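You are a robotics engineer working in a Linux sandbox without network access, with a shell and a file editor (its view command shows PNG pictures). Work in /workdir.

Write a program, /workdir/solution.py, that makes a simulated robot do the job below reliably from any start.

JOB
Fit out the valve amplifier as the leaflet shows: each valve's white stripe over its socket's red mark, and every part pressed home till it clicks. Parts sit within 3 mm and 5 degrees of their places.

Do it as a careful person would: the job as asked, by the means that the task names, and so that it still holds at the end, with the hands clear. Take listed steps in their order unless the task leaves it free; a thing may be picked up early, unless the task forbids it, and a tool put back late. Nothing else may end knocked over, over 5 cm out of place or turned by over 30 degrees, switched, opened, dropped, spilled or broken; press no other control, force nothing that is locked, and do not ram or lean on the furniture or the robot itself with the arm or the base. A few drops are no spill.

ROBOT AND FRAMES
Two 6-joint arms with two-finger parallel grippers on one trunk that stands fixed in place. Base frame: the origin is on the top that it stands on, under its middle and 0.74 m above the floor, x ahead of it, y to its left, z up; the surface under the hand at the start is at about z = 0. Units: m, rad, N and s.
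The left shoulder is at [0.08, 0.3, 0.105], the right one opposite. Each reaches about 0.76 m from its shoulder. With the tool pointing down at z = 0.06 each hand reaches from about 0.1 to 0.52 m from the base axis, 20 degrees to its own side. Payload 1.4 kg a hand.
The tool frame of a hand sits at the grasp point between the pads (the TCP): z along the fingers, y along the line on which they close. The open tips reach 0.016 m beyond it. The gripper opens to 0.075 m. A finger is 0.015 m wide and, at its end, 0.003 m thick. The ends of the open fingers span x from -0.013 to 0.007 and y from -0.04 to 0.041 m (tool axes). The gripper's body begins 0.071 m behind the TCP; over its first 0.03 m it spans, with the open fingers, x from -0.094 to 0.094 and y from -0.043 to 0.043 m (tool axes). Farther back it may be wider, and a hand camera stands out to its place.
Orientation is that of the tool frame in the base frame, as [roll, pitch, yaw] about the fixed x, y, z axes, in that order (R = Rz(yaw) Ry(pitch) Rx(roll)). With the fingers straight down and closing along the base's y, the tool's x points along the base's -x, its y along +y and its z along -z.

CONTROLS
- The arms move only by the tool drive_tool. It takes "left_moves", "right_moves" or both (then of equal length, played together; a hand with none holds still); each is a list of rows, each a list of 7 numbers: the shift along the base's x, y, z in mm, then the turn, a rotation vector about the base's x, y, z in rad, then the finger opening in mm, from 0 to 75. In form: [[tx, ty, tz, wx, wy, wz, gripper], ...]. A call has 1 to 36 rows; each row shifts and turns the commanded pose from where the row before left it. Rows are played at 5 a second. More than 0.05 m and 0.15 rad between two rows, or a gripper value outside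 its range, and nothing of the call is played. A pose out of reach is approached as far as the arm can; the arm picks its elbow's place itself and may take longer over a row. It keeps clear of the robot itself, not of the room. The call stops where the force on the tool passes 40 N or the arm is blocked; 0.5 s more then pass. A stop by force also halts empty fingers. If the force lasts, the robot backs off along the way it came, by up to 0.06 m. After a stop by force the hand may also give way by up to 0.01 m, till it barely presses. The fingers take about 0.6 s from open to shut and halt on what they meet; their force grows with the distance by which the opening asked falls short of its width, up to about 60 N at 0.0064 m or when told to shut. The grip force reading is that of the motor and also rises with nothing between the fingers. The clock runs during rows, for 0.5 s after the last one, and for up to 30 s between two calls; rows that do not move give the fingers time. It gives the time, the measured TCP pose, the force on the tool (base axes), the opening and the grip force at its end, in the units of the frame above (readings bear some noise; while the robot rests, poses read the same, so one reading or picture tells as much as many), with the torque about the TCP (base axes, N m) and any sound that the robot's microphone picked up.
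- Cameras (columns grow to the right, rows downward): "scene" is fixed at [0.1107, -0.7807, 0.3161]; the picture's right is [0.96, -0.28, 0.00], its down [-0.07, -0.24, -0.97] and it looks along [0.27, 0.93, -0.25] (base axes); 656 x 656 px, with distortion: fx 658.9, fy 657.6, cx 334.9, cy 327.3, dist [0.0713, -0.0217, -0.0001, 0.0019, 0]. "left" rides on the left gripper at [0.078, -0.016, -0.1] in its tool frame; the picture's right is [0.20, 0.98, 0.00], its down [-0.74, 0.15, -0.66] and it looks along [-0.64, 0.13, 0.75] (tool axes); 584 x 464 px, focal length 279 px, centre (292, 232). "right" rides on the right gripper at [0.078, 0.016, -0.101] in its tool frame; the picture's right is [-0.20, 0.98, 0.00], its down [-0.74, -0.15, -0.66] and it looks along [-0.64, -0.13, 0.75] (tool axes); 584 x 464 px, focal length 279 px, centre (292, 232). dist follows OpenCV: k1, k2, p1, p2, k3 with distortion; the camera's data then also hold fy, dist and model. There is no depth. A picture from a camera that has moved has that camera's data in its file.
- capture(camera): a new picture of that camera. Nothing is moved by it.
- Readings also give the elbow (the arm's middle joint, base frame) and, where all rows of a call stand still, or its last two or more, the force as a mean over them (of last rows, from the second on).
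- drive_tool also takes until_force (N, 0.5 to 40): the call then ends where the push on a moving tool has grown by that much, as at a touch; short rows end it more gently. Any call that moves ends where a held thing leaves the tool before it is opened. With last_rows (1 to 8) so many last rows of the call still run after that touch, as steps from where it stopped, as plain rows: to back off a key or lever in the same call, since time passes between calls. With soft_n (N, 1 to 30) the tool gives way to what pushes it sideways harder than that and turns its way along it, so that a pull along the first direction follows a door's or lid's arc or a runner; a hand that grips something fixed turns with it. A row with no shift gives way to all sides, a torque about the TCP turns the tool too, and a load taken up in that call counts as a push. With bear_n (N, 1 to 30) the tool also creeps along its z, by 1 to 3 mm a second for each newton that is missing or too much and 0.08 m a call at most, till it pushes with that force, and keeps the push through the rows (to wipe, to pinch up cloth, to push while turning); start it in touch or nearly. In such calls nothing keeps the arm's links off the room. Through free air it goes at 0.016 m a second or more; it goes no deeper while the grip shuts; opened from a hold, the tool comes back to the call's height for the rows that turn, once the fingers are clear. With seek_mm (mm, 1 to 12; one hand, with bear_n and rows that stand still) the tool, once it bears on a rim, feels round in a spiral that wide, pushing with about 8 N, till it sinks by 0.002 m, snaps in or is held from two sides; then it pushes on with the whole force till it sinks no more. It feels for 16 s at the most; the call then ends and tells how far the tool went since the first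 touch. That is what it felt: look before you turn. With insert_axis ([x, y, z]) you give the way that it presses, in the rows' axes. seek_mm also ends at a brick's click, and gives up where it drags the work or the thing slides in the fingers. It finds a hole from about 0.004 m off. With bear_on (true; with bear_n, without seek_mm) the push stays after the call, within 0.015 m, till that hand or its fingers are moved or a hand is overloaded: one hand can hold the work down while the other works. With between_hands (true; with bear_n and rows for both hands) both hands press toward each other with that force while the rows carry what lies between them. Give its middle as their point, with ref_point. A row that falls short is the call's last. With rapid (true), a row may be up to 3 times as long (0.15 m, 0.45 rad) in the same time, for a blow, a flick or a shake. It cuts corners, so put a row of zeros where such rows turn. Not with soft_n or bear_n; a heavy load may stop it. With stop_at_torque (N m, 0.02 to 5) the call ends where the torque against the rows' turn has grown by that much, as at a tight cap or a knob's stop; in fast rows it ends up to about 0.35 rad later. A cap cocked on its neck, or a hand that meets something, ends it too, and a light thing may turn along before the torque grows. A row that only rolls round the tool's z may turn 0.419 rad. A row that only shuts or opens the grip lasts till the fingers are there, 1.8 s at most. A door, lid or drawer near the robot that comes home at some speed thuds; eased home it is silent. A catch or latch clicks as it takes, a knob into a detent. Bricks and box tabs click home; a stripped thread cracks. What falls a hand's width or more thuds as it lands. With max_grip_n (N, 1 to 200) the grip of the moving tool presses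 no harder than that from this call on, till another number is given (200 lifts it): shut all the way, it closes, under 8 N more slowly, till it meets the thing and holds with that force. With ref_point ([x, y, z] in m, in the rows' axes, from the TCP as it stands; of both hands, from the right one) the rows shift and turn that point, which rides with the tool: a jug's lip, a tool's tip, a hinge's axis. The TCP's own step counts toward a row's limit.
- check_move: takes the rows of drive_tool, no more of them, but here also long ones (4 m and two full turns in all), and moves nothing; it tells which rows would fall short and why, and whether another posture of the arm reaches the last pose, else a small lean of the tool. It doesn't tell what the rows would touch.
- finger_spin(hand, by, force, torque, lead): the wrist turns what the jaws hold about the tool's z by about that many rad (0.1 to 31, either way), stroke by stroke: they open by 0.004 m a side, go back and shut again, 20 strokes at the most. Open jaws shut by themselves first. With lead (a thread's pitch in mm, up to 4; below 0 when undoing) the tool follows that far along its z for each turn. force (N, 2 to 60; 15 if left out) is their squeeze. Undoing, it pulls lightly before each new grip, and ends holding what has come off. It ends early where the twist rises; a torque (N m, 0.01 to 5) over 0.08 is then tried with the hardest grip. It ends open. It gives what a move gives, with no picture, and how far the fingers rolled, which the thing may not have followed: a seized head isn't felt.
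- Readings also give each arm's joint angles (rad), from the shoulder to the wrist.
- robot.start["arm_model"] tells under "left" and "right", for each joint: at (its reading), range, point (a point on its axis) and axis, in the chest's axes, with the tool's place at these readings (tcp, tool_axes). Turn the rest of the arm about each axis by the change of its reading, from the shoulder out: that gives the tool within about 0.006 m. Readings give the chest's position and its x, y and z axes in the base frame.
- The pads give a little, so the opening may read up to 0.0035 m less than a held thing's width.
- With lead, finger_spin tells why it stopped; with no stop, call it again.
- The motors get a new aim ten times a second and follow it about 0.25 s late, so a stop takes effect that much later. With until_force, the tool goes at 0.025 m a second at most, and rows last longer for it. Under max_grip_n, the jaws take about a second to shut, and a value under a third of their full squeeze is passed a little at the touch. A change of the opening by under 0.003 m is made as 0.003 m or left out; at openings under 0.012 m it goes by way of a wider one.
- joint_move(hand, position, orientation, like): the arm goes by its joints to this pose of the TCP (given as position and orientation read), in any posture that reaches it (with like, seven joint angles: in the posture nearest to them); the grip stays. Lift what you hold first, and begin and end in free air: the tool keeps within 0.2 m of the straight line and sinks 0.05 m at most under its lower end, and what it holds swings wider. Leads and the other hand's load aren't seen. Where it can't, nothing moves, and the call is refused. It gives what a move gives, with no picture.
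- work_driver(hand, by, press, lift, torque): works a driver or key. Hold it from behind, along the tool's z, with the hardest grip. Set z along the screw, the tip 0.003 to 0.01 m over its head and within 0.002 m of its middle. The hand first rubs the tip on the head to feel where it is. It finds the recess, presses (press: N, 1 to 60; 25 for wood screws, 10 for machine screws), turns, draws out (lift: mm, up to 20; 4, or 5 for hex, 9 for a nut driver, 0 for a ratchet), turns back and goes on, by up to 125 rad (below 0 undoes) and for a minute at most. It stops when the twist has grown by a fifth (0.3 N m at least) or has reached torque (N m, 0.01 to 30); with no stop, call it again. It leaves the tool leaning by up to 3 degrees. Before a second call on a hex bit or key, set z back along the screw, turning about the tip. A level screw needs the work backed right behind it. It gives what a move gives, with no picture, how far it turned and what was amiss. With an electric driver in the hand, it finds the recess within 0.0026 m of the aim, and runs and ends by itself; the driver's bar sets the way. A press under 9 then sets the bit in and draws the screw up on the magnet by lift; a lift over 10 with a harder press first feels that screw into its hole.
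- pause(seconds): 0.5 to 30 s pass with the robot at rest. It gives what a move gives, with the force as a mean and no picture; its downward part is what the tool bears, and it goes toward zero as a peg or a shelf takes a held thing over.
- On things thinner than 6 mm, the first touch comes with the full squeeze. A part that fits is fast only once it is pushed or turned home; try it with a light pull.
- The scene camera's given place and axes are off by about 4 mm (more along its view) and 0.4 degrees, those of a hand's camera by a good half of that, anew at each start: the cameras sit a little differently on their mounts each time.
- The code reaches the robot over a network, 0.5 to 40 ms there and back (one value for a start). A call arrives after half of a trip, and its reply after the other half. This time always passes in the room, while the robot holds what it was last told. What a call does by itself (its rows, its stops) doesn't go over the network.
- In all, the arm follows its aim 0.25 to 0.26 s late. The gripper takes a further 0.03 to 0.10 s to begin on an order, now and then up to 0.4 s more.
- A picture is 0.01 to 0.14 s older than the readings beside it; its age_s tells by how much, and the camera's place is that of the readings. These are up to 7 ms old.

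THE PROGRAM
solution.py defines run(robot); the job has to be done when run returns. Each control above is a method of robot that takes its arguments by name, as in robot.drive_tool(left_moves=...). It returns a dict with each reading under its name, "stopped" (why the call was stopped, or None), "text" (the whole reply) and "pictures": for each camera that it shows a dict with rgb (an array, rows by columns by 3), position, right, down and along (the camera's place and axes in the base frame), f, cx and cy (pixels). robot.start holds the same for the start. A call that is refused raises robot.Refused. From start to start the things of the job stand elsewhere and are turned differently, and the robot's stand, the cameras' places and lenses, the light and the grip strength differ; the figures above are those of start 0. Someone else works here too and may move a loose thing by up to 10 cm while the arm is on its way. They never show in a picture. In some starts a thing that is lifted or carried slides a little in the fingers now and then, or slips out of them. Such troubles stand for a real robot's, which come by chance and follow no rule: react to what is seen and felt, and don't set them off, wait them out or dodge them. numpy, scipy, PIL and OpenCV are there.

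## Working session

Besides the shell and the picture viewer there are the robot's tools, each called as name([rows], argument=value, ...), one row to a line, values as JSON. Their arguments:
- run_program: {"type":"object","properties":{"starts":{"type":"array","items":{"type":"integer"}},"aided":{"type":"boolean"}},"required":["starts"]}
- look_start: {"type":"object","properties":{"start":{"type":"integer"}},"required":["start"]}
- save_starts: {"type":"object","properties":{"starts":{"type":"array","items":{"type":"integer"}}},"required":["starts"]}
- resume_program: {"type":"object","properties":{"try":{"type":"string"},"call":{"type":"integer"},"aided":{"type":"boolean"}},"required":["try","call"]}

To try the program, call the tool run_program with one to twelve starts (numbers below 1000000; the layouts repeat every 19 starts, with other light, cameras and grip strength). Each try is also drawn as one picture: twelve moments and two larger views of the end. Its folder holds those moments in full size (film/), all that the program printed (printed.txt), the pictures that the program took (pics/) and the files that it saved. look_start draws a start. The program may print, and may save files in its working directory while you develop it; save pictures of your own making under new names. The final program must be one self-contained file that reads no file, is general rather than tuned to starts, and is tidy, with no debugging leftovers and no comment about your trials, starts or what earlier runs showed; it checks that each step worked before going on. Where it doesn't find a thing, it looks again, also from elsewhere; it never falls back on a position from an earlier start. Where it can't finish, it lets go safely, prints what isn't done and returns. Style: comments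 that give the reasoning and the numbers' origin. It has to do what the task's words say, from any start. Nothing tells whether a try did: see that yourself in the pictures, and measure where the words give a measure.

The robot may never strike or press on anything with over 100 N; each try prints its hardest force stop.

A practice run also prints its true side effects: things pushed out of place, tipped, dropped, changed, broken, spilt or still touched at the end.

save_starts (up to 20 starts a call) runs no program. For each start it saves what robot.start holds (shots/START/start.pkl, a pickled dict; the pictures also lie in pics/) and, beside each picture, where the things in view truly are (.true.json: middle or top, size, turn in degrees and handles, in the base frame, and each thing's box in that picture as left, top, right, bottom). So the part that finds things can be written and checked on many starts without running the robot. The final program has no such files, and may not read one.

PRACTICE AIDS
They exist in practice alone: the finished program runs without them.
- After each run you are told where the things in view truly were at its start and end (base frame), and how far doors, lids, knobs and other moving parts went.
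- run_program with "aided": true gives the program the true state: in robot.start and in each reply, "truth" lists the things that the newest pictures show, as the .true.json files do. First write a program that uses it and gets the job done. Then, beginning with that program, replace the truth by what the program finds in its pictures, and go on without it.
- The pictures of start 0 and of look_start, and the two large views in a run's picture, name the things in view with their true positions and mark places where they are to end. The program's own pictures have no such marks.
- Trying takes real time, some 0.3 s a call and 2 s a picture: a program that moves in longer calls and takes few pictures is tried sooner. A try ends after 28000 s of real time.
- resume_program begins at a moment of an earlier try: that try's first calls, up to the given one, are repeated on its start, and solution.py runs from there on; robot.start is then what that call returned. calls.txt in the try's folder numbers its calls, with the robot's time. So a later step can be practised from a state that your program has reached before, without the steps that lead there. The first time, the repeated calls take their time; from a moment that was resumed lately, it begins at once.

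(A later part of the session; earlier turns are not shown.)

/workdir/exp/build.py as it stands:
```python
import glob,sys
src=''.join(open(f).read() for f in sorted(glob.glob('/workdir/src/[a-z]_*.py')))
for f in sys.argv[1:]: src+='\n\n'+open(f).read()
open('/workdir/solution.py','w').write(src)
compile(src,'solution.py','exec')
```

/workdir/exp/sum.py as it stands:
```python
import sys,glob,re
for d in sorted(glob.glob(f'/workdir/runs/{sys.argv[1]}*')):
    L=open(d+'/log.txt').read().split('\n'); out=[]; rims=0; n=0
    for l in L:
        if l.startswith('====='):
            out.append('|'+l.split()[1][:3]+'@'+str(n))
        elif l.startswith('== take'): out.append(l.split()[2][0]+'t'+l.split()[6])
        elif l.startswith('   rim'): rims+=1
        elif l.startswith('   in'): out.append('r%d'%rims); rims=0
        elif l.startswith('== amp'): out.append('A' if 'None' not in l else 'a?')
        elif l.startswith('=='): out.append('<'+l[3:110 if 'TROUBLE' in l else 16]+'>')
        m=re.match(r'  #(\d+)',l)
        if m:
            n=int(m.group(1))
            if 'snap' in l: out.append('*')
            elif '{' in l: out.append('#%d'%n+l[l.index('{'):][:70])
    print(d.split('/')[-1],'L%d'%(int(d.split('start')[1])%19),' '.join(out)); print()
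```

run_program(starts=[200,208,207,206,198,192], aided=true)

```text
start 200: the program ran to its end; ended at 740 s after 335 calls; force stops 0; side effects: none; picture: runs/038_start200/film.png
truly, at the start (base frame, m): valve amplifier middle [0.325, 0.083, 0.048], turned -45.0 degrees; large valve middle [0.446, 0.391, 0.059], turned -81.0 degrees; large valve middle [0.376, 0.38, 0.059], turned -81.0 degrees; small valve middle [0.307, 0.369, 0.044], turned -81.0 degrees; shield can middle [0.325, -0.145, 0.047], turned -90.0 degrees; valve guard middle [0.48, -0.145, 0.062], turned -90.0 degrees; valve guard middle [0.4, -0.145, 0.062], turned -90.0 degrees; volume knob middle [0.245, -0.142, 0.014], turned -107.0 degrees; balance knob middle [0.233, 0.356, 0.014], turned -81.0 degrees; valve tray middle [0.342, 0.374, 0.01], turned -81.0 degrees; teal t-shirt middle [0.369, -0.432, 0.05], its own corners (two of the hem, then the upper outer ends) [[0.326, -0.53, 0.006], [0.345, -0.498, 0.005], [0.409, -0.528, 0.035], [0.394, -0.528, 0.008]], the middle of its top edge [0.391, -0.373, 0.083], 12% lying open; washing basket middle [0.375, -0.428, 0.035], turned 180.0 degrees; guard tray middle [0.37, -0.145, 0.007], turned -90.0 degrees; amplifier leaflet middle [0.625, 0.13, 0.133], turned -90.0 degrees
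truly, at the end (base frame, m): valve amplifier middle [0.325, 0.083, 0.048], turned -45.0 degrees; large valve middle [0.37, 0.032, 0.102], turned -45.0 degrees; large valve middle [0.274, 0.128, 0.102], turned -45.0 degrees; small valve middle [0.322, 0.08, 0.087], turned -45.0 degrees; shield can middle [0.322, 0.08, 0.089], turned -35.0 degrees; valve guard middle [0.37, 0.032, 0.104], turned -85.0 degrees; valve guard middle [0.274, 0.128, 0.104], turned -45.0 degrees; volume knob middle [0.31, 0.018, 0.059], turned 108.0 degrees; balance knob middle [0.26, 0.069, 0.059], turned 114.0 degrees; teal t-shirt middle [0.369, -0.432, 0.05], its own corners (two of the hem, then the upper outer ends) [[0.326, -0.53, 0.006], [0.345, -0.498, 0.005], [0.409, -0.528, 0.035], [0.394, -0.528, 0.008]], the middle of its top edge [0.391, -0.373, 0.083], 12% lying open; washing basket middle [0.375, -0.428, 0.035], turned 180.0 degrees; valve tray middle [0.341, 0.374, 0.01], turned -81.0 degrees; guard tray middle [0.37, -0.145, 0.007], turned -90.0 degrees
All parts have clicked home.

start 208: the program ran to its end; ended at 743 s after 353 calls; force stops 0; side effects: none; picture: runs/038_start208/film.png
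truly, at the start (base frame, m): valve amplifier middle [0.342, 0.068, 0.048], turned -121.0 degrees; large valve middle [0.461, 0.309, 0.059], turned -89.0 degrees; large valve middle [0.391, 0.308, 0.059], turned -89.0 degrees; small valve middle [0.321, 0.307, 0.044], turned -89.0 degrees; shield can middle [0.326, -0.28, 0.047], turned -101.0 degrees; valve guard middle [0.478, -0.311, 0.062], turned -101.0 degrees; valve guard middle [0.4, -0.295, 0.062], turned -101.0 degrees; volume knob middle [0.245, -0.307, 0.014], turned -45.0 degrees; balance knob middle [0.246, 0.306, 0.014], turned -89.0 degrees; valve tray middle [0.356, 0.307, 0.01], turned -89.0 degrees; guard tray middle [0.37, -0.289, 0.007], turned -101.0 degrees; teal t-shirt middle [0.369, -0.532, 0.05], its own corners (two of the hem, then the upper outer ends) [[0.326, -0.63, 0.006], [0.345, -0.598, 0.005], [0.409, -0.628, 0.035], [0.394, -0.628, 0.008]], the middle of its top edge [0.391, -0.473, 0.083], 12% lying open; washing basket middle [0.375, -0.528, 0.035], turned 180.0 degrees; amplifier leaflet middle [0.625, 0.03, 0.133], turned -90.0 degrees
truly, at the end (base frame, m): valve amplifier middle [0.342, 0.068, 0.048], turned -121.0 degrees; large valve middle [0.304, 0.012, 0.102], turned -121.0 degrees; large valve middle [0.373, 0.129, 0.102], turned -121.0 degrees; shield can middle [0.339, 0.07, 0.089], turned -37.0 degrees; valve guard middle [0.304, 0.012, 0.104], turned -94.0 degrees; valve guard middle [0.373, 0.128, 0.104], turned -64.0 degrees; volume knob middle [0.275, 0.066, 0.059], turned -136.0 degrees; balance knob middle [0.312, 0.128, 0.059], turned 110.0 degrees; teal t-shirt middle [0.369, -0.532, 0.05], its own corners (two of the hem, then the upper outer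 ends) [[0.326, -0.63, 0.006], [0.345, -0.598, 0.005], [0.409, -0.628, 0.035], [0.394, -0.628, 0.008]], the middle of its top edge [0.391, -0.473, 0.083], 12% lying open; valve tray middle [0.356, 0.307, 0.01], turned -89.0 degrees; guard tray middle [0.37, -0.289, 0.007], turned -101.0 degrees; washing basket middle [0.375, -0.528, 0.035], turned 180.0 degrees
All parts have clicked home.

start 207: the program ran to its end; ended at 697 s after 321 calls; force stops 0; side effects: none; picture: runs/038_start207/film.png
truly, at the start (base frame, m): valve amplifier middle [0.351, -0.015, 0.048], turned -2.0 degrees; large valve middle [0.464, 0.259, 0.059], turned -90.0 degrees; large valve middle [0.394, 0.259, 0.059], turned -90.0 degrees; small valve middle [0.324, 0.259, 0.044], turned -90.0 degrees; shield can middle [0.323, -0.246, 0.047], turned -79.0 degrees; valve guard middle [0.476, -0.217, 0.062], turned -79.0 degrees; valve guard middle [0.397, -0.232, 0.062], turned -79.0 degrees; volume knob middle [0.217, -0.364, 0.01], turned -126.0 degrees; balance knob middle [0.249, 0.259, 0.014], turned -90.0 degrees; valve tray middle [0.359, 0.259, 0.01], turned -90.0 degrees; guard tray middle [0.368, -0.237, 0.007], turned -79.0 degrees; teal t-shirt middle [0.369, -0.532, 0.05], its own corners (two of the hem, then the upper outer ends) [[0.326, -0.63, 0.006], [0.345, -0.598, 0.005], [0.409, -0.628, 0.035], [0.394, -0.628, 0.008]], the middle of its top edge [0.391, -0.473, 0.083], 12% lying open; washing basket middle [0.375, -0.528, 0.035], turned 180.0 degrees; amplifier leaflet middle [0.625, 0.03, 0.133], turned -90.0 degrees
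truly, at the end (base frame, m): valve amplifier middle [0.351, -0.015, 0.048], turned -2.0 degrees; large valve middle [0.419, -0.022, 0.102], turned -2.0 degrees; large valve middle [0.283, -0.016, 0.102], turned -2.0 degrees; small valve middle [0.351, -0.019, 0.087], turned -2.0 degrees; shield can middle [0.351, -0.019, 0.089], turned -90.0 degrees; valve guard middle [0.419, -0.022, 0.104], turned -18.0 degrees; valve guard middle [0.283, -0.016, 0.104], turned 19.0 degrees; volume knob middle [0.385, -0.072, 0.059], turned 100.0 degrees; balance knob middle [0.313, -0.069, 0.059], turned -23.0 degrees; teal t-shirt middle [0.369, -0.532, 0.05], its own corners (two of the hem, then the upper outer ends) [[0.326, -0.63, 0.006], [0.345, -0.598, 0.005], [0.409, -0.628, 0.035], [0.394, -0.628, 0.008]], the middle of its top edge [0.391, -0.473, 0.083], 12% lying open; washing basket middle [0.375, -0.528, 0.035], turned 180.0 degrees; valve tray middle [0.359, 0.259, 0.01], turned -90.0 degrees; guard tray middle [0.368, -0.237, 0.007], turned -79.0 degrees
All parts have clicked home.

start 206: the program ran to its end; ended at 783 s after 364 calls; force stops 0; side effects: none; picture: runs/038_start206/film.png
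truly, at the start (base frame, m): valve amplifier middle [0.348, 0.042, 0.048], turned -34.0 degrees; large valve middle [0.464, 0.283, 0.059], turned -85.0 degrees; large valve middle [0.394, 0.277, 0.059], turned -85.0 degrees; small valve middle [0.324, 0.271, 0.044], turned -85.0 degrees; shield can middle [0.305, -0.215, 0.047], turned -84.0 degrees; valve guard middle [0.459, -0.198, 0.062], turned -84.0 degrees; valve guard middle [0.38, -0.207, 0.062], turned -84.0 degrees; volume knob middle [0.251, -0.271, 0.014], turned -65.0 degrees; balance knob middle [0.249, 0.265, 0.014], turned -85.0 degrees; valve tray middle [0.359, 0.274, 0.01], turned -85.0 degrees; guard tray middle [0.35, -0.21, 0.007], turned -84.0 degrees; teal t-shirt middle [0.369, -0.532, 0.05], its own corners (two of the hem, then the upper outer ends) [[0.326, -0.63, 0.006], [0.345, -0.598, 0.005], [0.409, -0.628, 0.035], [0.394, -0.628, 0.008]], the middle of its top edge [0.391, -0.473, 0.083], 12% lying open; washing basket middle [0.375, -0.528, 0.035], turned 180.0 degrees; amplifier leaflet middle [0.632, 0.042, 0.133], turned -89.0 degrees
truly, at the end (base frame, m): valve amplifier middle [0.348, 0.042, 0.048], turned -34.0 degrees; large valve middle [0.402, 0.001, 0.102], turned -34.0 degrees; large valve middle [0.29, 0.077, 0.102], turned -34.0 degrees; small valve middle [0.345, 0.038, 0.087], turned -34.0 degrees; shield can middle [0.345, 0.039, 0.089], turned -35.0 degrees; valve guard middle [0.402, 0.0, 0.104], turned -76.0 degrees; valve guard middle [0.289, 0.077, 0.104], turned 12.0 degrees; volume knob middle [0.346, -0.025, 0.059], turned -170.0 degrees; balance knob middle [0.286, 0.016, 0.059], turned 140.0 degrees; teal t-shirt middle [0.369, -0.532, 0.05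], its own corners (two of the hem, then the upper outer ends) [[0.326, -0.63, 0.006], [0.345, -0.598, 0.005], [0.409, -0.628, 0.035], [0.394, -0.628, 0.008]], the middle of its top edge [0.391, -0.473, 0.083], 12% lying open; washing basket middle [0.375, -0.528, 0.035], turned 180.0 degrees; valve tray middle [0.359, 0.274, 0.01], turned -85.0 degrees; guard tray middle [0.35, -0.21, 0.007], turned -84.0 degrees
All parts have clicked home.

start 198: the program ran to its end; ended at 847 s after 373 calls; force stops 0; side effects: none; picture: runs/038_start198/film.png
truly, at the start (base frame, m): valve amplifier middle [0.317, 0.012, 0.048], turned -164.0 degrees; large valve middle [0.461, 0.268, 0.059], turned -83.0 degrees; large valve middle [0.391, 0.259, 0.059], turned -83.0 degrees; small valve middle [0.322, 0.251, 0.044], turned -83.0 degrees; shield can middle [0.31, -0.261, 0.047], turned -83.0 degrees; valve guard middle [0.464, -0.243, 0.062], turned -83.0 degrees; valve guard middle [0.385, -0.252, 0.062], turned -85.0 degrees; volume knob middle [0.226, -0.357, 0.01], turned 5.0 degrees; balance knob middle [0.247, 0.242, 0.014], turned -83.0 degrees; guard tray middle [0.355, -0.256, 0.007], turned -83.0 degrees; valve tray middle [0.356, 0.255, 0.01], turned -83.0 degrees; teal t-shirt middle [0.369, -0.532, 0.05], its own corners (two of the hem, then the upper outer ends) [[0.326, -0.63, 0.006], [0.345, -0.598, 0.005], [0.409, -0.628, 0.035], [0.394, -0.628, 0.008]], the middle of its top edge [0.391, -0.473, 0.083], 12% lying open; washing basket middle [0.375, -0.528, 0.035], turned 180.0 degrees; amplifier leaflet middle [0.629, 0.035, 0.133], turned -90.0 degrees
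truly, at the end (base frame, m): valve amplifier middle [0.316, 0.012, 0.048], turned -164.0 degrees; large valve middle [0.25, -0.002, 0.102], turned -164.0 degrees; large valve middle [0.381, 0.035, 0.102], turned -164.0 degrees; small valve middle [0.316, 0.016, 0.087], turned -164.0 degrees; shield can middle [0.315, 0.016, 0.089], turned -76.0 degrees; valve guard middle [0.25, -0.002, 0.104], turned 24.0 degrees; valve guard middle [0.381, 0.035, 0.104], turned -34.0 degrees; volume knob middle [0.267, 0.056, 0.059], turned 74.0 degrees; balance knob middle [0.336, 0.076, 0.059], turned -19.0 degrees; teal t-shirt middle [0.369, -0.532, 0.05], its own corners (two of the hem, then the upper outer ends) [[0.326, -0.63, 0.006], [0.345, -0.598, 0.005], [0.409, -0.628, 0.035], [0.394, -0.628, 0.008]], the middle of its top edge [0.391, -0.473, 0.083], 12% lying open; washing basket middle [0.375, -0.528, 0.035], turned 180.0 degrees; valve tray middle [0.356, 0.255, 0.01], turned -83.0 degrees; guard tray middle [0.355, -0.256, 0.007], turned -83.0 degrees
Looking again, since the silver knob has left the hand.
All parts have clicked home.

start 192: the program ran to its end; ended at 779 s after 367 calls; force stops 0; side effects: none; picture: runs/038_start192/film.png
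truly, at the start (base frame, m): valve amplifier middle [0.286, -0.014, 0.048], turned 10.0 degrees; large valve middle [0.448, 0.306, 0.059], turned -86.0 degrees; large valve middle [0.378, 0.302, 0.059], turned -86.0 degrees; small valve middle [0.308, 0.297, 0.044], turned -86.0 degrees; shield can middle [0.316, -0.236, 0.047], turned -87.0 degrees; valve guard middle [0.471, -0.227, 0.062], turned -87.0 degrees; valve guard middle [0.391, -0.231, 0.062], turned -87.0 degrees; volume knob middle [0.268, -0.369, 0.01], turned -55.0 degrees; balance knob middle [0.233, 0.292, 0.014], turned -86.0 degrees; valve tray middle [0.343, 0.299, 0.01], turned -86.0 degrees; guard tray middle [0.361, -0.233, 0.007], turned -87.0 degrees; teal t-shirt middle [0.369, -0.532, 0.05], its own corners (two of the hem, then the upper outer ends) [[0.326, -0.63, 0.006], [0.345, -0.598, 0.005], [0.409, -0.628, 0.035], [0.394, -0.628, 0.008]], the middle of its top edge [0.391, -0.473, 0.083], 12% lying open; washing basket middle [0.375, -0.528, 0.035], turned 180.0 degrees; amplifier leaflet middle [0.625, 0.03, 0.133], turned -90.0 degrees
truly, at the end (base frame, m): valve amplifier middle [0.286, -0.014, 0.048], turned 10.0 degrees; large valve middle [0.22, -0.03, 0.102], turned 10.0 degrees; shield can middle [0.287, -0.018, 0.089], turned -77.0 degrees; valve guard middle [0.354, -0.005, 0.104], turned -6.0 degrees; valve guard middle [0.22, -0.03, 0.104], turned 23.0 degrees; volume knob middle [0.332, -0.062, 0.059], turned 175.0 degrees; balance knob middle [0.261, -0.075, 0.059], turned -137.0 degrees; teal t-shirt middle [0.369, -0.532, 0.05], its own corners (two of the hem, then the upper outer ends) [[0.326, -0.63, 0.006], [0.345, -0.598, 0.005], [0.409, -0.628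, 0.035], [0.394, -0.628, 0.008]], the middle of its top edge [0.391, -0.473, 0.083], 12% lying open; valve tray middle [0.343, 0.299, 0.01], turned -86.0 degrees; washing basket middle [0.375, -0.528, 0.035], turned 180.0 degrees; guard tray middle [0.361, -0.233, 0.007], turned -87.0 degrees
All parts have clicked home.
```

```bash
cd /workdir && python3 exp/sum.py 038 | cut -c1-250; grep -n "TROUBLE" runs/038_*/log.txt | cut -c1-200
```

```text
038_start192 L2 A A <trays tray ['> <trays washing> |fir@40 <twist 100.0> lt40 lt35 r0 * |sec@94 <twist -119.99> lt30 lt30 r0 * |sma@153 lt25 r0 * |shi@186 rt40 r0 * |fir@219 rt40 r0 * |sec@253 rt45 r0 * |bal@288 lt5 r1 * |vol@328 rt-5 r0 * <cpu 244 

038_start198 L8 A <trays tray ['> <trays washing> |fir@39 lt30 r0 * |sec@69 lt30 r1 * |sma@104 lt55 r0 * |shi@134 rt40 r0 * |fir@164 rt45 r0 * |sec@198 rt45 r0 * |bal@235 lt-10 r0 * |vol@264 <relay spots 1> rt30 #287{'stopped': 'stopped in row 7 (rig

038_start200 L10 A <trays tray ['> <trays washing> |fir@42 lt35 r3 * |sec@83 lt30 r0 * |sma@121 lt60 r4 * |shi@167 rt40 r0 * |fir@197 rt45 r0 * |sec@231 rt50 r0 * |bal@263 lt0 r1 * |vol@301 lt10 r0 * <cpu 236 406>

038_start206 L16 A <trays tray ['> <trays washing> |fir@34 lt40 r0 * |sec@65 lt40 r0 * |sma@95 lt25 r3 * |shi@135 rt40 r0 * |fir@170 rt45 r2 * |sec@212 rt45 r3 * |bal@260 lt0 r0 * |vol@290 <relay spots 1> rt20 lt-10 r0 * <cpu 216 341>

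038_start207 L17 A <trays tray ['> <trays washing> |fir@43 lt50 r0 * |sec@75 lt55 r1 * |sma@108 lt25 r0 * |shi@143 rt40 r0 * |fir@173 rt40 r0 * |sec@205 rt45 r0 * |bal@241 rt45 r0 * |vol@275 rt-5 r1 * <cpu 207 372>

038_start208 L18 A <trays tray ['> <trays washing> |fir@35 lt30 r0 * |sec@63 lt30 r1 * |sma@94 lt45 r1 * |shi@132 rt40 r1 * |fir@172 rt55 r1 * |sec@210 rt40 r1 * |bal@251 lt-15 r0 * |vol@280 <relay spots 1> rt35 rt0 r0 * <cpu 208 347>

runs/038_start198/log.txt:487:== TROUBLE ('the silver knob has left the hand',) ['run', 'fit_part', 'choose', 'relay', 'carry_to', 'travel', 'follow', 'move', 'play']
```

```bash
cd /workdir && n=$(grep -n "has left the hand" runs/038_start198/log.txt | head -1 | cut -d: -f1); sed -n "$((n-30)),$((n+8))p" runs/038_start198/log.txt | cut -c1-200; grep -n "== take\|== trays" runs/038_start198/log.txt | tail -8
```

```text
  #260 l 5 [338.1  79.4  67.5] F [-1.1  0.1 16. ] w22.8 {'heard': 'snap'}
  #261 l 9 [337.4  76.8  70.1] F [0.9 0.3 1.6] w22.8 
  #262 l 3 [337.6  76.9  70.4] F [ 3.  -0.8  1.4] w22.8 
  #263 l 2 [336.7  76.5  69.5] F [ 1.3 -0.1  0.1] w31.8 
  #264 l 3 [336.7  77.2  90.3] F [ 0.5  0.3 -1.3] w31.8 
===== volume knob t=591
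  #265 l 8 [336.3  77.7 169.9] F [-1.1  0.7 -0.8] w31.8 
  #266 l 15 [265.  390.6 268.7] F [ 0.8 -0.7  1.1] w31.8 
  #267 r 13 [  72.1 -113.2  191.5] F [0.1 0.7 1.1] w0.0 
  #269 r 17 [ 258.5 -401.7  262.8] F [ 0.2  1.4 -1. ] w0.0 
  #270 l 17 [ 58.9 102.2 197.1] F [-0.7 -0.8  0.7] w0.0 
== relay spots 16 [110. 100. 110. 160. 140. 130. 110. 130.]
== take right cost 0.8 tilt 30 heading 270 put 0
  #272 l 17 [265.2 390.5 267. ] F [-0.3  0.4 -1. ] w0.0 
  #273 r 15 [ 235.3 -360.5   68.1] F [ 0.4 -0.5  0.1] w44.4 
  #274 r 3 [ 233.4 -359.4   48.1] F [-0.6 -0.2  0.4] w44.4 
  see #275 r silver kn 0.51 39  sur [ 0.1 -1.7  0.8  0.1  0.4 -0. ] [ 232.3 -351.9    0.4] y-0.0 l0.1 | T [ 226. -357.    0.] 5.0 1
  #276 r 2 [ 232.2 -359.6   39.6] F [ 0.2 -0.5  1.2] w44.4 
  #277 r 2 [ 232.3 -358.4   38.9] F [ 1.  -0.9  0.5] w44.4 
  #278 r 2 [ 232.  -358.3   39. ] F [-0.5 -0.9 -0.4] w44.4 
  #279 r 2 [ 231.6 -358.9   39.1] F [-0.8 -0.9  0.6] w44.4 
  #280 r 3 [ 229.6 -359.5   25.1] F [ 1.8  0.8 -0.3] w44.4 
  see #281 r silver kn 0.49 36  sur [-0.4 -0.4  0.1  0.  -0.2 -0. ] [ 232.3 -352.     0.4] y-0.0 l0.0 | T [ 226. -357.    0.] 5.0 1
  #282 r 2 [ 229.2 -358.2   18.2] F [ 0.8 -0.4  0.9] w44.4 
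  #283 r 2 [ 229.2 -359.3   18. ] F [-0.1 -0.   0.2] w30.9 
  #284 r 4 [ 227.  -359.    44.8] F [-0.5  0.3 -0.9] w30.9 
  see #285 r silver kn 0.56 43  sur [-0.3 -0.8 -0.1  1.  -0.6  0.1] rel [155.6 386.6 -22.8] y163.6 l0.7 T [154.1 385.3 -22. ] y169 l1
  #286 r 3 [ 225.6 -358.7   63.5] F [-1.  -0.9 -0.2] w30.9 
  #287 r 28 [ 315.3 -258.1  123.9] F [ 0.  -0.5 -0.2] w0.0 {'stopped': 'stopped in row 7 (right hand): the held thing left the tool; the commanded pose is now the measured one', 'stopped in row 7 (rig
  #288 r 2 [ 315.3 -258.1  123.9] F [-0.4 -0.2 -0.1] w42.6 
== TROUBLE ('the silver knob has left the hand',) ['run', 'fit_part', 'choose', 'relay', 'carry_to', 'travel', 'follow', 'move', 'play']
  #289 r 7 [ 310.7 -251.   189.2] F [-0.3 -0.2 -0.4] w42.6 
  #290 r 12 [ 255.  -390.4  264.5] F [ 0.1 -0.2 -1.6] w42.6 
  #291 l 21 [199.5  82.5 196.2] F [ 0.1 -0.2  0.6] w0.0 
  see #292 l amplifier 0.76 309  sur [ 0.6 -1.5  0.5 -0.2 -0.3  0. ] [319.3  18.6   0.1] y-163.5 l0.1 | T [316.  12.   0.] -164.0 0
  evid silver 1 0.02 [ 376. -119.] rival 0.01
  #293 l 21 [266.8 390.  266.5] F [ 0.4 -0.3 -0.4] w0.0 
  #294 r 26 [ 72.5  -3.  196.1] F [0.2 1.2 1.2] w0.6 
  see #295 r amplifier 0.75 43  sur [-0.9  0.6 -1.3  0.4  0.1 -0.4] [319.3  18.6   0.1] y-163.5 l0.1 | T [316.  12.   0.] -164.0 0
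301:== take right cost 1.4 tilt 45 heading 0 put 210
350:== take right cost 1.3 tilt 45 heading 0 put 270
407:== take left cost 1.8 tilt -10 heading 10 put 240
469:== take right cost 0.8 tilt 30 heading 270 put 0
509:== trays tray ['[ 359.3 -250.3   -0.5] y97.3 l0.3']
513:== trays washing basket ['[ 382.8 -522.7   -0. ] y0.7 l0.1']
520:== take right cost 1.7 tilt 5 heading 110 put 10
544:== take left cost 1.7 tilt -15 heading 20 put 230
```

```bash
cd /workdir && sed -n "488,600p" runs/038_start198/log.txt | grep -v "^  #" | cut -c1-200; ls runs/038_start198 | head -5; sed -n 286,290p runs/038_start198/calls.txt | cut -c1-400
```

```text
  see #292 l amplifier 0.76 309  sur [ 0.6 -1.5  0.5 -0.2 -0.3  0. ] [319.3  18.6   0.1] y-163.5 l0.1 | T [316.  12.   0.] -164.0 0
  evid silver 1 0.02 [ 376. -119.] rival 0.01
  see #295 r amplifier 0.75 43  sur [-0.9  0.6 -1.3  0.4  0.1 -0.4] [319.3  18.6   0.1] y-163.5 l0.1 | T [316.  12.   0.] -164.0 0
  evid silver 2 0.02 [ 376. -119.] rival 0.01
  see #297 r amplifier 0.59 80 BAD sur [ 2.1  1.7  0.   0.2 -0.4 -0.1] [319.3  18.6   0.1] y-163.5 l0.1 | T [316.  12.   0.] -164.0 0
  evid silver 3 0.19 [ 295. -293.] rival 0.03
  evid silver 4 0.40 [ 295. -293.] rival 0.03
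  see #299 r silver kn 0.70 54  sur [ 1.3 -3.1  0.7 -0.2 -0.2  0. ] [ 296.  -295.7    2.4] y-0.0 l0.0 | T [ 291. -300.    4.] 26.0 0
  see #297 r silver kn 0.74 57  sur [ 1.8  1.2 -2.1  0.  -0.   0. ] [ 296.5 -295.5    1.9] y-0.0 l0.0 | T [ 291. -300.    4.] 26.0 0
  see #292 l tray 0.73 56  sur [ 3.2 -4.  -0.2  0.5  0.3 -0.6] [ 359.6 -247.5   -0.1] y97.5 l0.2
  see #297 r tray 0.85 99  sur [-2.7  1.8 -0.2  0.2  0.1 -0.3] [ 358.9 -249.2   -0.2] y97.3 l0.2
  see #299 r tray 0.81 99  sur [-1.7 -0.4 -1.4  0.3  0.1 -0.1] [ 359.4 -249.8   -0.3] y97.3 l0.3
  see #301 r tray 0.81 112  sur [-1.3 -0.3 -1.5  0.1 -0.2 -0.2] [ 359.3 -250.3   -0.5] y97.3 l0.3
== trays tray ['[ 359.3 -250.3   -0.5] y97.3 l0.3']
  see #297 r washing b 0.88 43  sur [ 0.1 -1.6  0.  -0.   0.   0.8] [ 381.5 -521.9    0. ] y0.7 l0.0
  see #299 r washing b 0.70 52  sur [ 1.8 -1.8 -0.7  0.2  0.  -0. ] [ 382.8 -522.7   -0. ] y0.7 l0.1
  see #301 r washing b 0.50 26 BAD sur [-0.8 -1.7 -1.7 -0.1  0.2 -0.2] [ 382.8 -522.7   -0. ] y0.7 l0.1
== trays washing basket ['[ 382.8 -522.7   -0. ] y0.7 l0.1']
===== volume knob t=693
== relay spots 16 [110. 100. 110. 160. 110. 130. 140. 130.]
== take right cost 1.7 tilt 5 heading 110 put 10
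  see #310 r silver kn 0.56 42  sur [0.1 0.7 0.2 0.8 0.1 0. ] [ 296.4 -295.2    2.2] y-0.0 l0.1 | T [ 291. -300.    4.] 26.0 0
  see #313 r silver kn 0.58 45  sur [-0.2 -0.4  1.3  0.2  0.6 -0. ] [ 296.3 -295.2    2.7] y0.0 l0.1 | T [ 291. -300.    4.] 26.0 0
  see #317 r silver kn 0.64 49  sur [ 0.4  0.3  0.2 -0.3  0.8  0. ] rel [ 77.5 350.6 -20.8] y163.7 l1.5 T [ 76.2 349.4 -19. ] y-170 l1
  see #320 r silver kn 0.57 44  sur [-0.1  0.4 -1.3 -0.4 -0.1  0. ] rel [ 133.9 -109.9  -17.9] y63.5 l0.4 T [ 132.2 -111.9  -19. ] y92 l1
  see #330 r silver kn 0.50 38  sur [-0.1 -0.1 -1.4  0.2 -0.3 -0.1] [109.5 130.1   1. ] y-100.0 l0.0 | T [109. 126.   0.] -72.0 0
== take left cost 1.7 tilt -15 heading 20 put 230
  see #335 l silver kn 0.73 55  sur [-1.5  0.5 -3.5  0.1  0.2 -0. ] [109.8 130.5  -0.1] y-100.0 l0.0 | T [109. 126.   0.] -72.0 0
  see #338 l silver kn 0.77 58  sur [-0.1 -0.7 -1.2  0.1  0.9 -0. ] [109.7 130.5  -0.4] y-100.0 l0.1 | T [109. 126.   0.] -72.0 0
  see #346 l silver kn 0.79 60  sur [-0.3  0.3 -0.2 -0.6  1.6 -0. ] rel [ 133.  -112.7  -24.7] y63.5 l1.7 T [ 131.3 -111.6  -24. ] y92 l0
  see #352 l amplifier 0.62 102  sur [ 0.7  0.5 -0.  -0.2  0.1 -0. ] [319.1  18.5   0.1] y-163.5 l0.1 | T [316.  12.   0.] -164.0 0
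  see #352 l guard 0.60 89  sur [ 0.5 -0.6 -0.  -0.2 -0.5 -0. ] [383.7  41.8  46.5] y47.1 l0.5 | T [381.  35.  46.] -34.0 0
  see #352 l guard 0.52 131  sur [ 0.2 -0.4  1.5  0.7 -0.4  0.1] [252.7   2.9  46.8] y103.8 l0.4 | T [250.  -2.  46.] 24.0 0
  see #352 l large val 0.58 20  sur [ 1.9  0.2  1.3  0.5  0.1 -0. ] [383.1  41.8  62.3] y-163.6 l0.1 | T [381.  35.  48.] -164.0 0
  see #352 l shield ca 0.63 108  sur [-0.5 -0.7  3.1 -0.2 -0.8 -0. ] [317.2  22.7  46.1] y6.7 l0.5 | T [315.  16.  46.] -76.0 0
  see #352 l brass kno 0.92 33  sur [-0.2 -0.2  0.  -0.2  0.1 -0. ] [337.8  82.4  49. ] y67.1 l0.1 | T [336.  76.  49.] -19.0 0
  see #352 l silver kn 0.88 67  sur [-0.3 -0.3  0.8  0.   0.3 -0. ] rel [ 0.4 -1.6 40.2] y-150.3 l0.9 T [-0.3 -1.  42. ] y-122 l0
  see #353 r amplifier 0.60 160  sur [-0.7 -1.3  1.5 -0.9  0.3  0.5] [319.1  18.5   0.1] y-163.5 l0.1 | T [316.  12.   0.] -164.0 0
  see #353 r guard 0.55 9 BAD sur [-0.1 -0.1  0.1  0.  -0.  -0. ] [383.7  41.8  46.5] y47.1 l0.6 | T [381.  35.  46.] -34.0 0
  see #353 r guard 0.56 168  sur [-0.7 -0.7 -0.3 -0.1  0.1 -0. ] [252.8   2.8  46.8] y103.8 l0.3 | T [250.  -2.  46.] 24.0 0
  see #353 r large val 0.71 14  sur [-0.4  1.5 -0.8 -0.   0.  -0.1] [383.1  41.7  62.3] y-163.6 l0.2 | T [381.  35.  48.] -164.0 0
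  see #353 r large val 0.45 63  sur [-1.3  0.9 -0.5  0.6 -0.1 -0.1] [252.7   3.   62.8] y-163.5 l0.1 | T [250.  -2.  48.] -164.0 0
  see #353 r shield ca 0.52 29  sur [ 0.7  0.  -0.5 -0.3 -0.1 -0. ] [317.3  22.7  46.1] y6.7 l0.5 | T [315.  16.  46.] -76.0 0
  see #353 r brass kno 0.92 12 BAD sur [-0.1 -1.1  0.  -0.  -0.  -0. ] [337.8  82.4  49. ] y67.1 l0.1 | T [336.  76.  49.] -19.0 0
  see #353 r silver kn 0.73 30  sur [ 0.9 -1.7  0.8 -0.2 -0.8  0. ] rel [ 0.6 -1.1 41.5] y-150.2 l0.7 T [-0.3 -1.  42. ] y-122 l0
  see #360 l amplifier 0.50 45  sur [-0.4  0.1 -0.5 -0.1 -0.   0. ] [319.1  18.6   0.1] y-163.5 l0.1 | T [316.  12.   0.] -164.0 0
  see #360 l guard 0.50 32  sur [-0.   0.1 -0.1  0.1  0.2  0. ] [383.7  41.8  46.5] y47.1 l0.5 | T [381.  35.  46.] -34.0 0
  see #360 l guard 0.50 111  sur [ 0.3 -0.   1.2  0.3 -0.3  0. ] [252.8   2.9  46.8] y103.8 l0.2 | T [250.  -2.  46.] 24.0 0
  see #360 l large val 0.34 4 BAD sur [ 0.2 -0.3 -0.   0.5  0.1 -0. ] [383.2  41.8  62.3] y-163.6 l0.1 | T [381.  35.  48.] -164.0 0
  see #360 l shield ca 0.56 93  sur [-0.9 -0.6  2.4 -0.2 -0.6 -0. ] [317.3  22.7  46.1] y6.7 l0.5 | T [315.  16.  46.] -76.0 0
  see #360 l brass kno 0.91 26  sur [-0.1  0.2  0.1 -0.2  0.2  0. ] [337.8  82.4  49. ] y67.1 l0.2 | T [336.  76.  49.] -19.0 0
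  see #360 l silver kn 0.71 50  sur [ 0.3  0.2 -0.9 -0.  -0.1  0. ] rel [-0.5 -0.5 17. ] y-150.1 l0.2 T [-1.3 -0.8 18. ] y-122 l1
  see #361 r amplifier 0.58 135  sur [ 0.8 -0.6  0.6 -0.5  0.2  0.4] [319.1  18.6   0.1] y-163.5 l0.1 | T [316.  12.   0.] -164.0 0
  see #361 r guard 0.45 6 BAD sur [-0.2 -0.  -0.   0.  -0.  -0. ] [383.7  41.8  46.5] y47.1 l0.6 | T [381.  35.  46.] -34.0 0
  see #361 r guard 0.57 171  sur [-0.6 -0.2 -0.3 -0.2  0.2 -0. ] [252.9   2.9  46.8] y103.8 l0.2 | T [250.  -2.  46.] 24.0 0
  see #361 r large val 0.80 18  sur [ 0.1  1.4 -1.  -0.   0.  -0. ] [383.1  41.7  62.3] y-163.6 l0.2 | T [381.  35.  48.] -164.0 0
  see #361 r large val 0.43 61  sur [-0.8  0.6 -0.5  0.4 -0.1 -0.1] [252.7   3.   62.8] y-163.5 l0.1 | T [250.  -2.  48.] -164.0 0
  see #361 r shield ca 0.55 31  sur [ 1.4 -0.1 -0.6 -0.4 -0.1  0. ] [317.3  22.7  46.1] y6.7 l0.5 | T [315.  16.  46.] -76.0 0
  see #361 r silver kn 0.70 34  sur [-0.7 -0.4  0.7 -0.4 -0.8  0.1] rel [-0.4 -0.2 17.4] y-150.0 l0.4 T [-1.3 -0.8 18. ] y-122 l1
calls.txt
film
film.png
log.pkl
log.txt
286 648.4 s drive_tool
287 651.0 s drive_tool
288 652.2 s drive_tool
289 654.2 s drive_tool
290 657.2 s drive_tool
```

View /workdir/runs/038_start198/film.png

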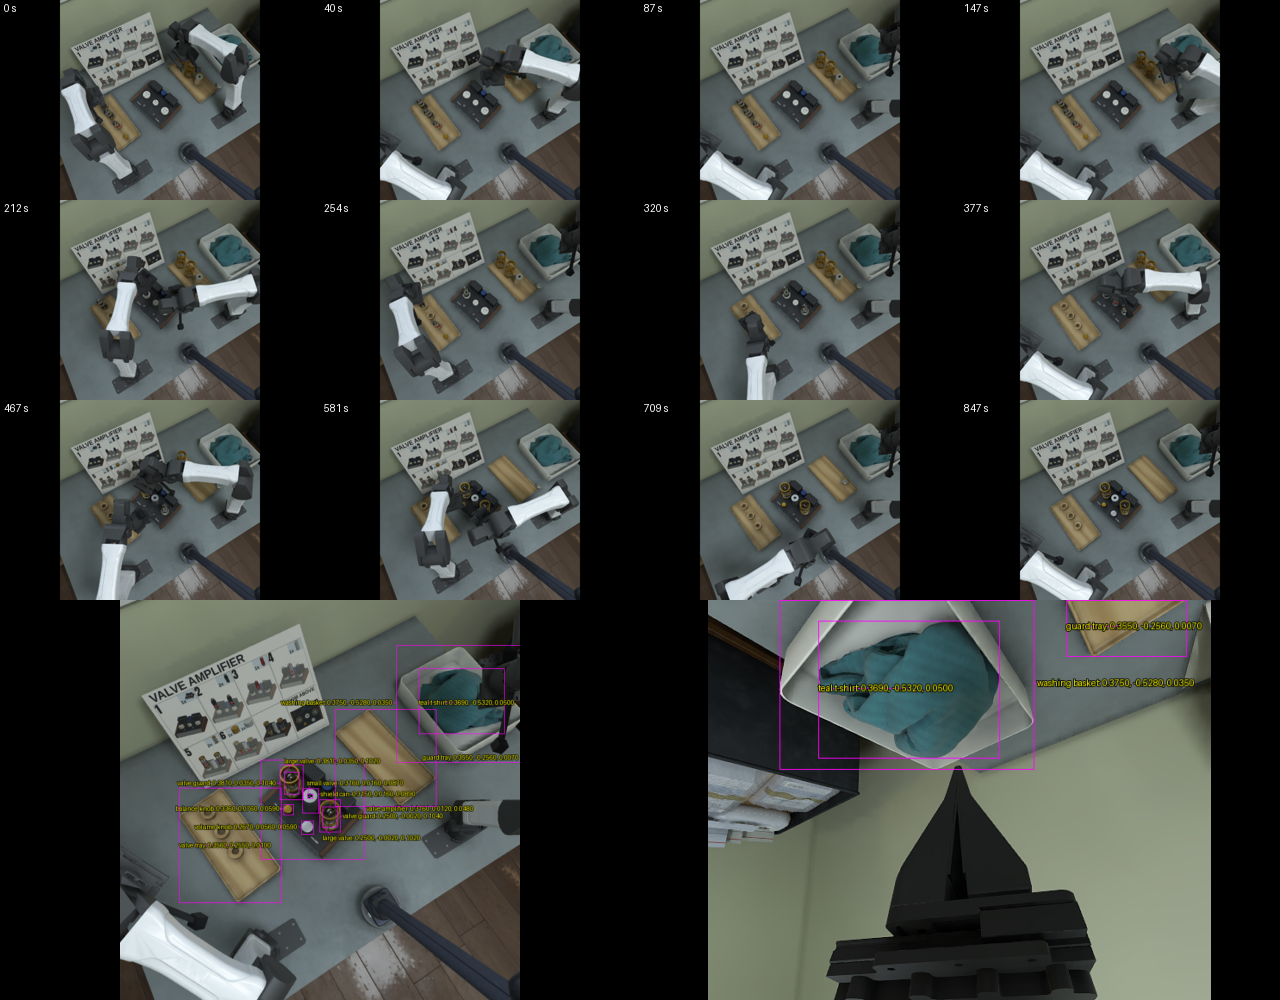

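```bash
cd /workdir && python3 exp/build.py && cp solution.py exp/final_v1.py && python3 - <<'E'
import ast,re,collections
s=open('solution.py').read(); t=ast.parse(s)
print(len(s.splitlines()),'lines; longest',max(map(len,s.splitlines())), 'over120:',sum(len(l)>120 for l in s.splitlines()))
words=collections.Counter(re.findall(r'[A-Za-z_]\w*',s))
for n in ast.walk(t):
    names=[]
    if isinstance(n,(ast.FunctionDef,ast.ClassDef)): names=[n.name]
    elif isinstance(n,ast.Name) and isinstance(n.ctx,ast.Store): names=[n.id]
    elif isinstance(n,ast.Attribute) and isinstance(n.ctx,ast.Store): names=[n.attr]
    elif isinstance(n,ast.arg): names=[n.arg]
    for x in names:
        if words[x]<2: print('once:',x,n.lineno)
print(re.findall(r'.*(?:print\(|open\(|truth).*',s))
E
```

```text
2292 lines; longest 129 over120: 9
['            print(f"Looking again, since {trouble}.")', '    print("Not done: " + ", ".join(step.name for step in steps) if steps else "All parts have clicked home.")']
```

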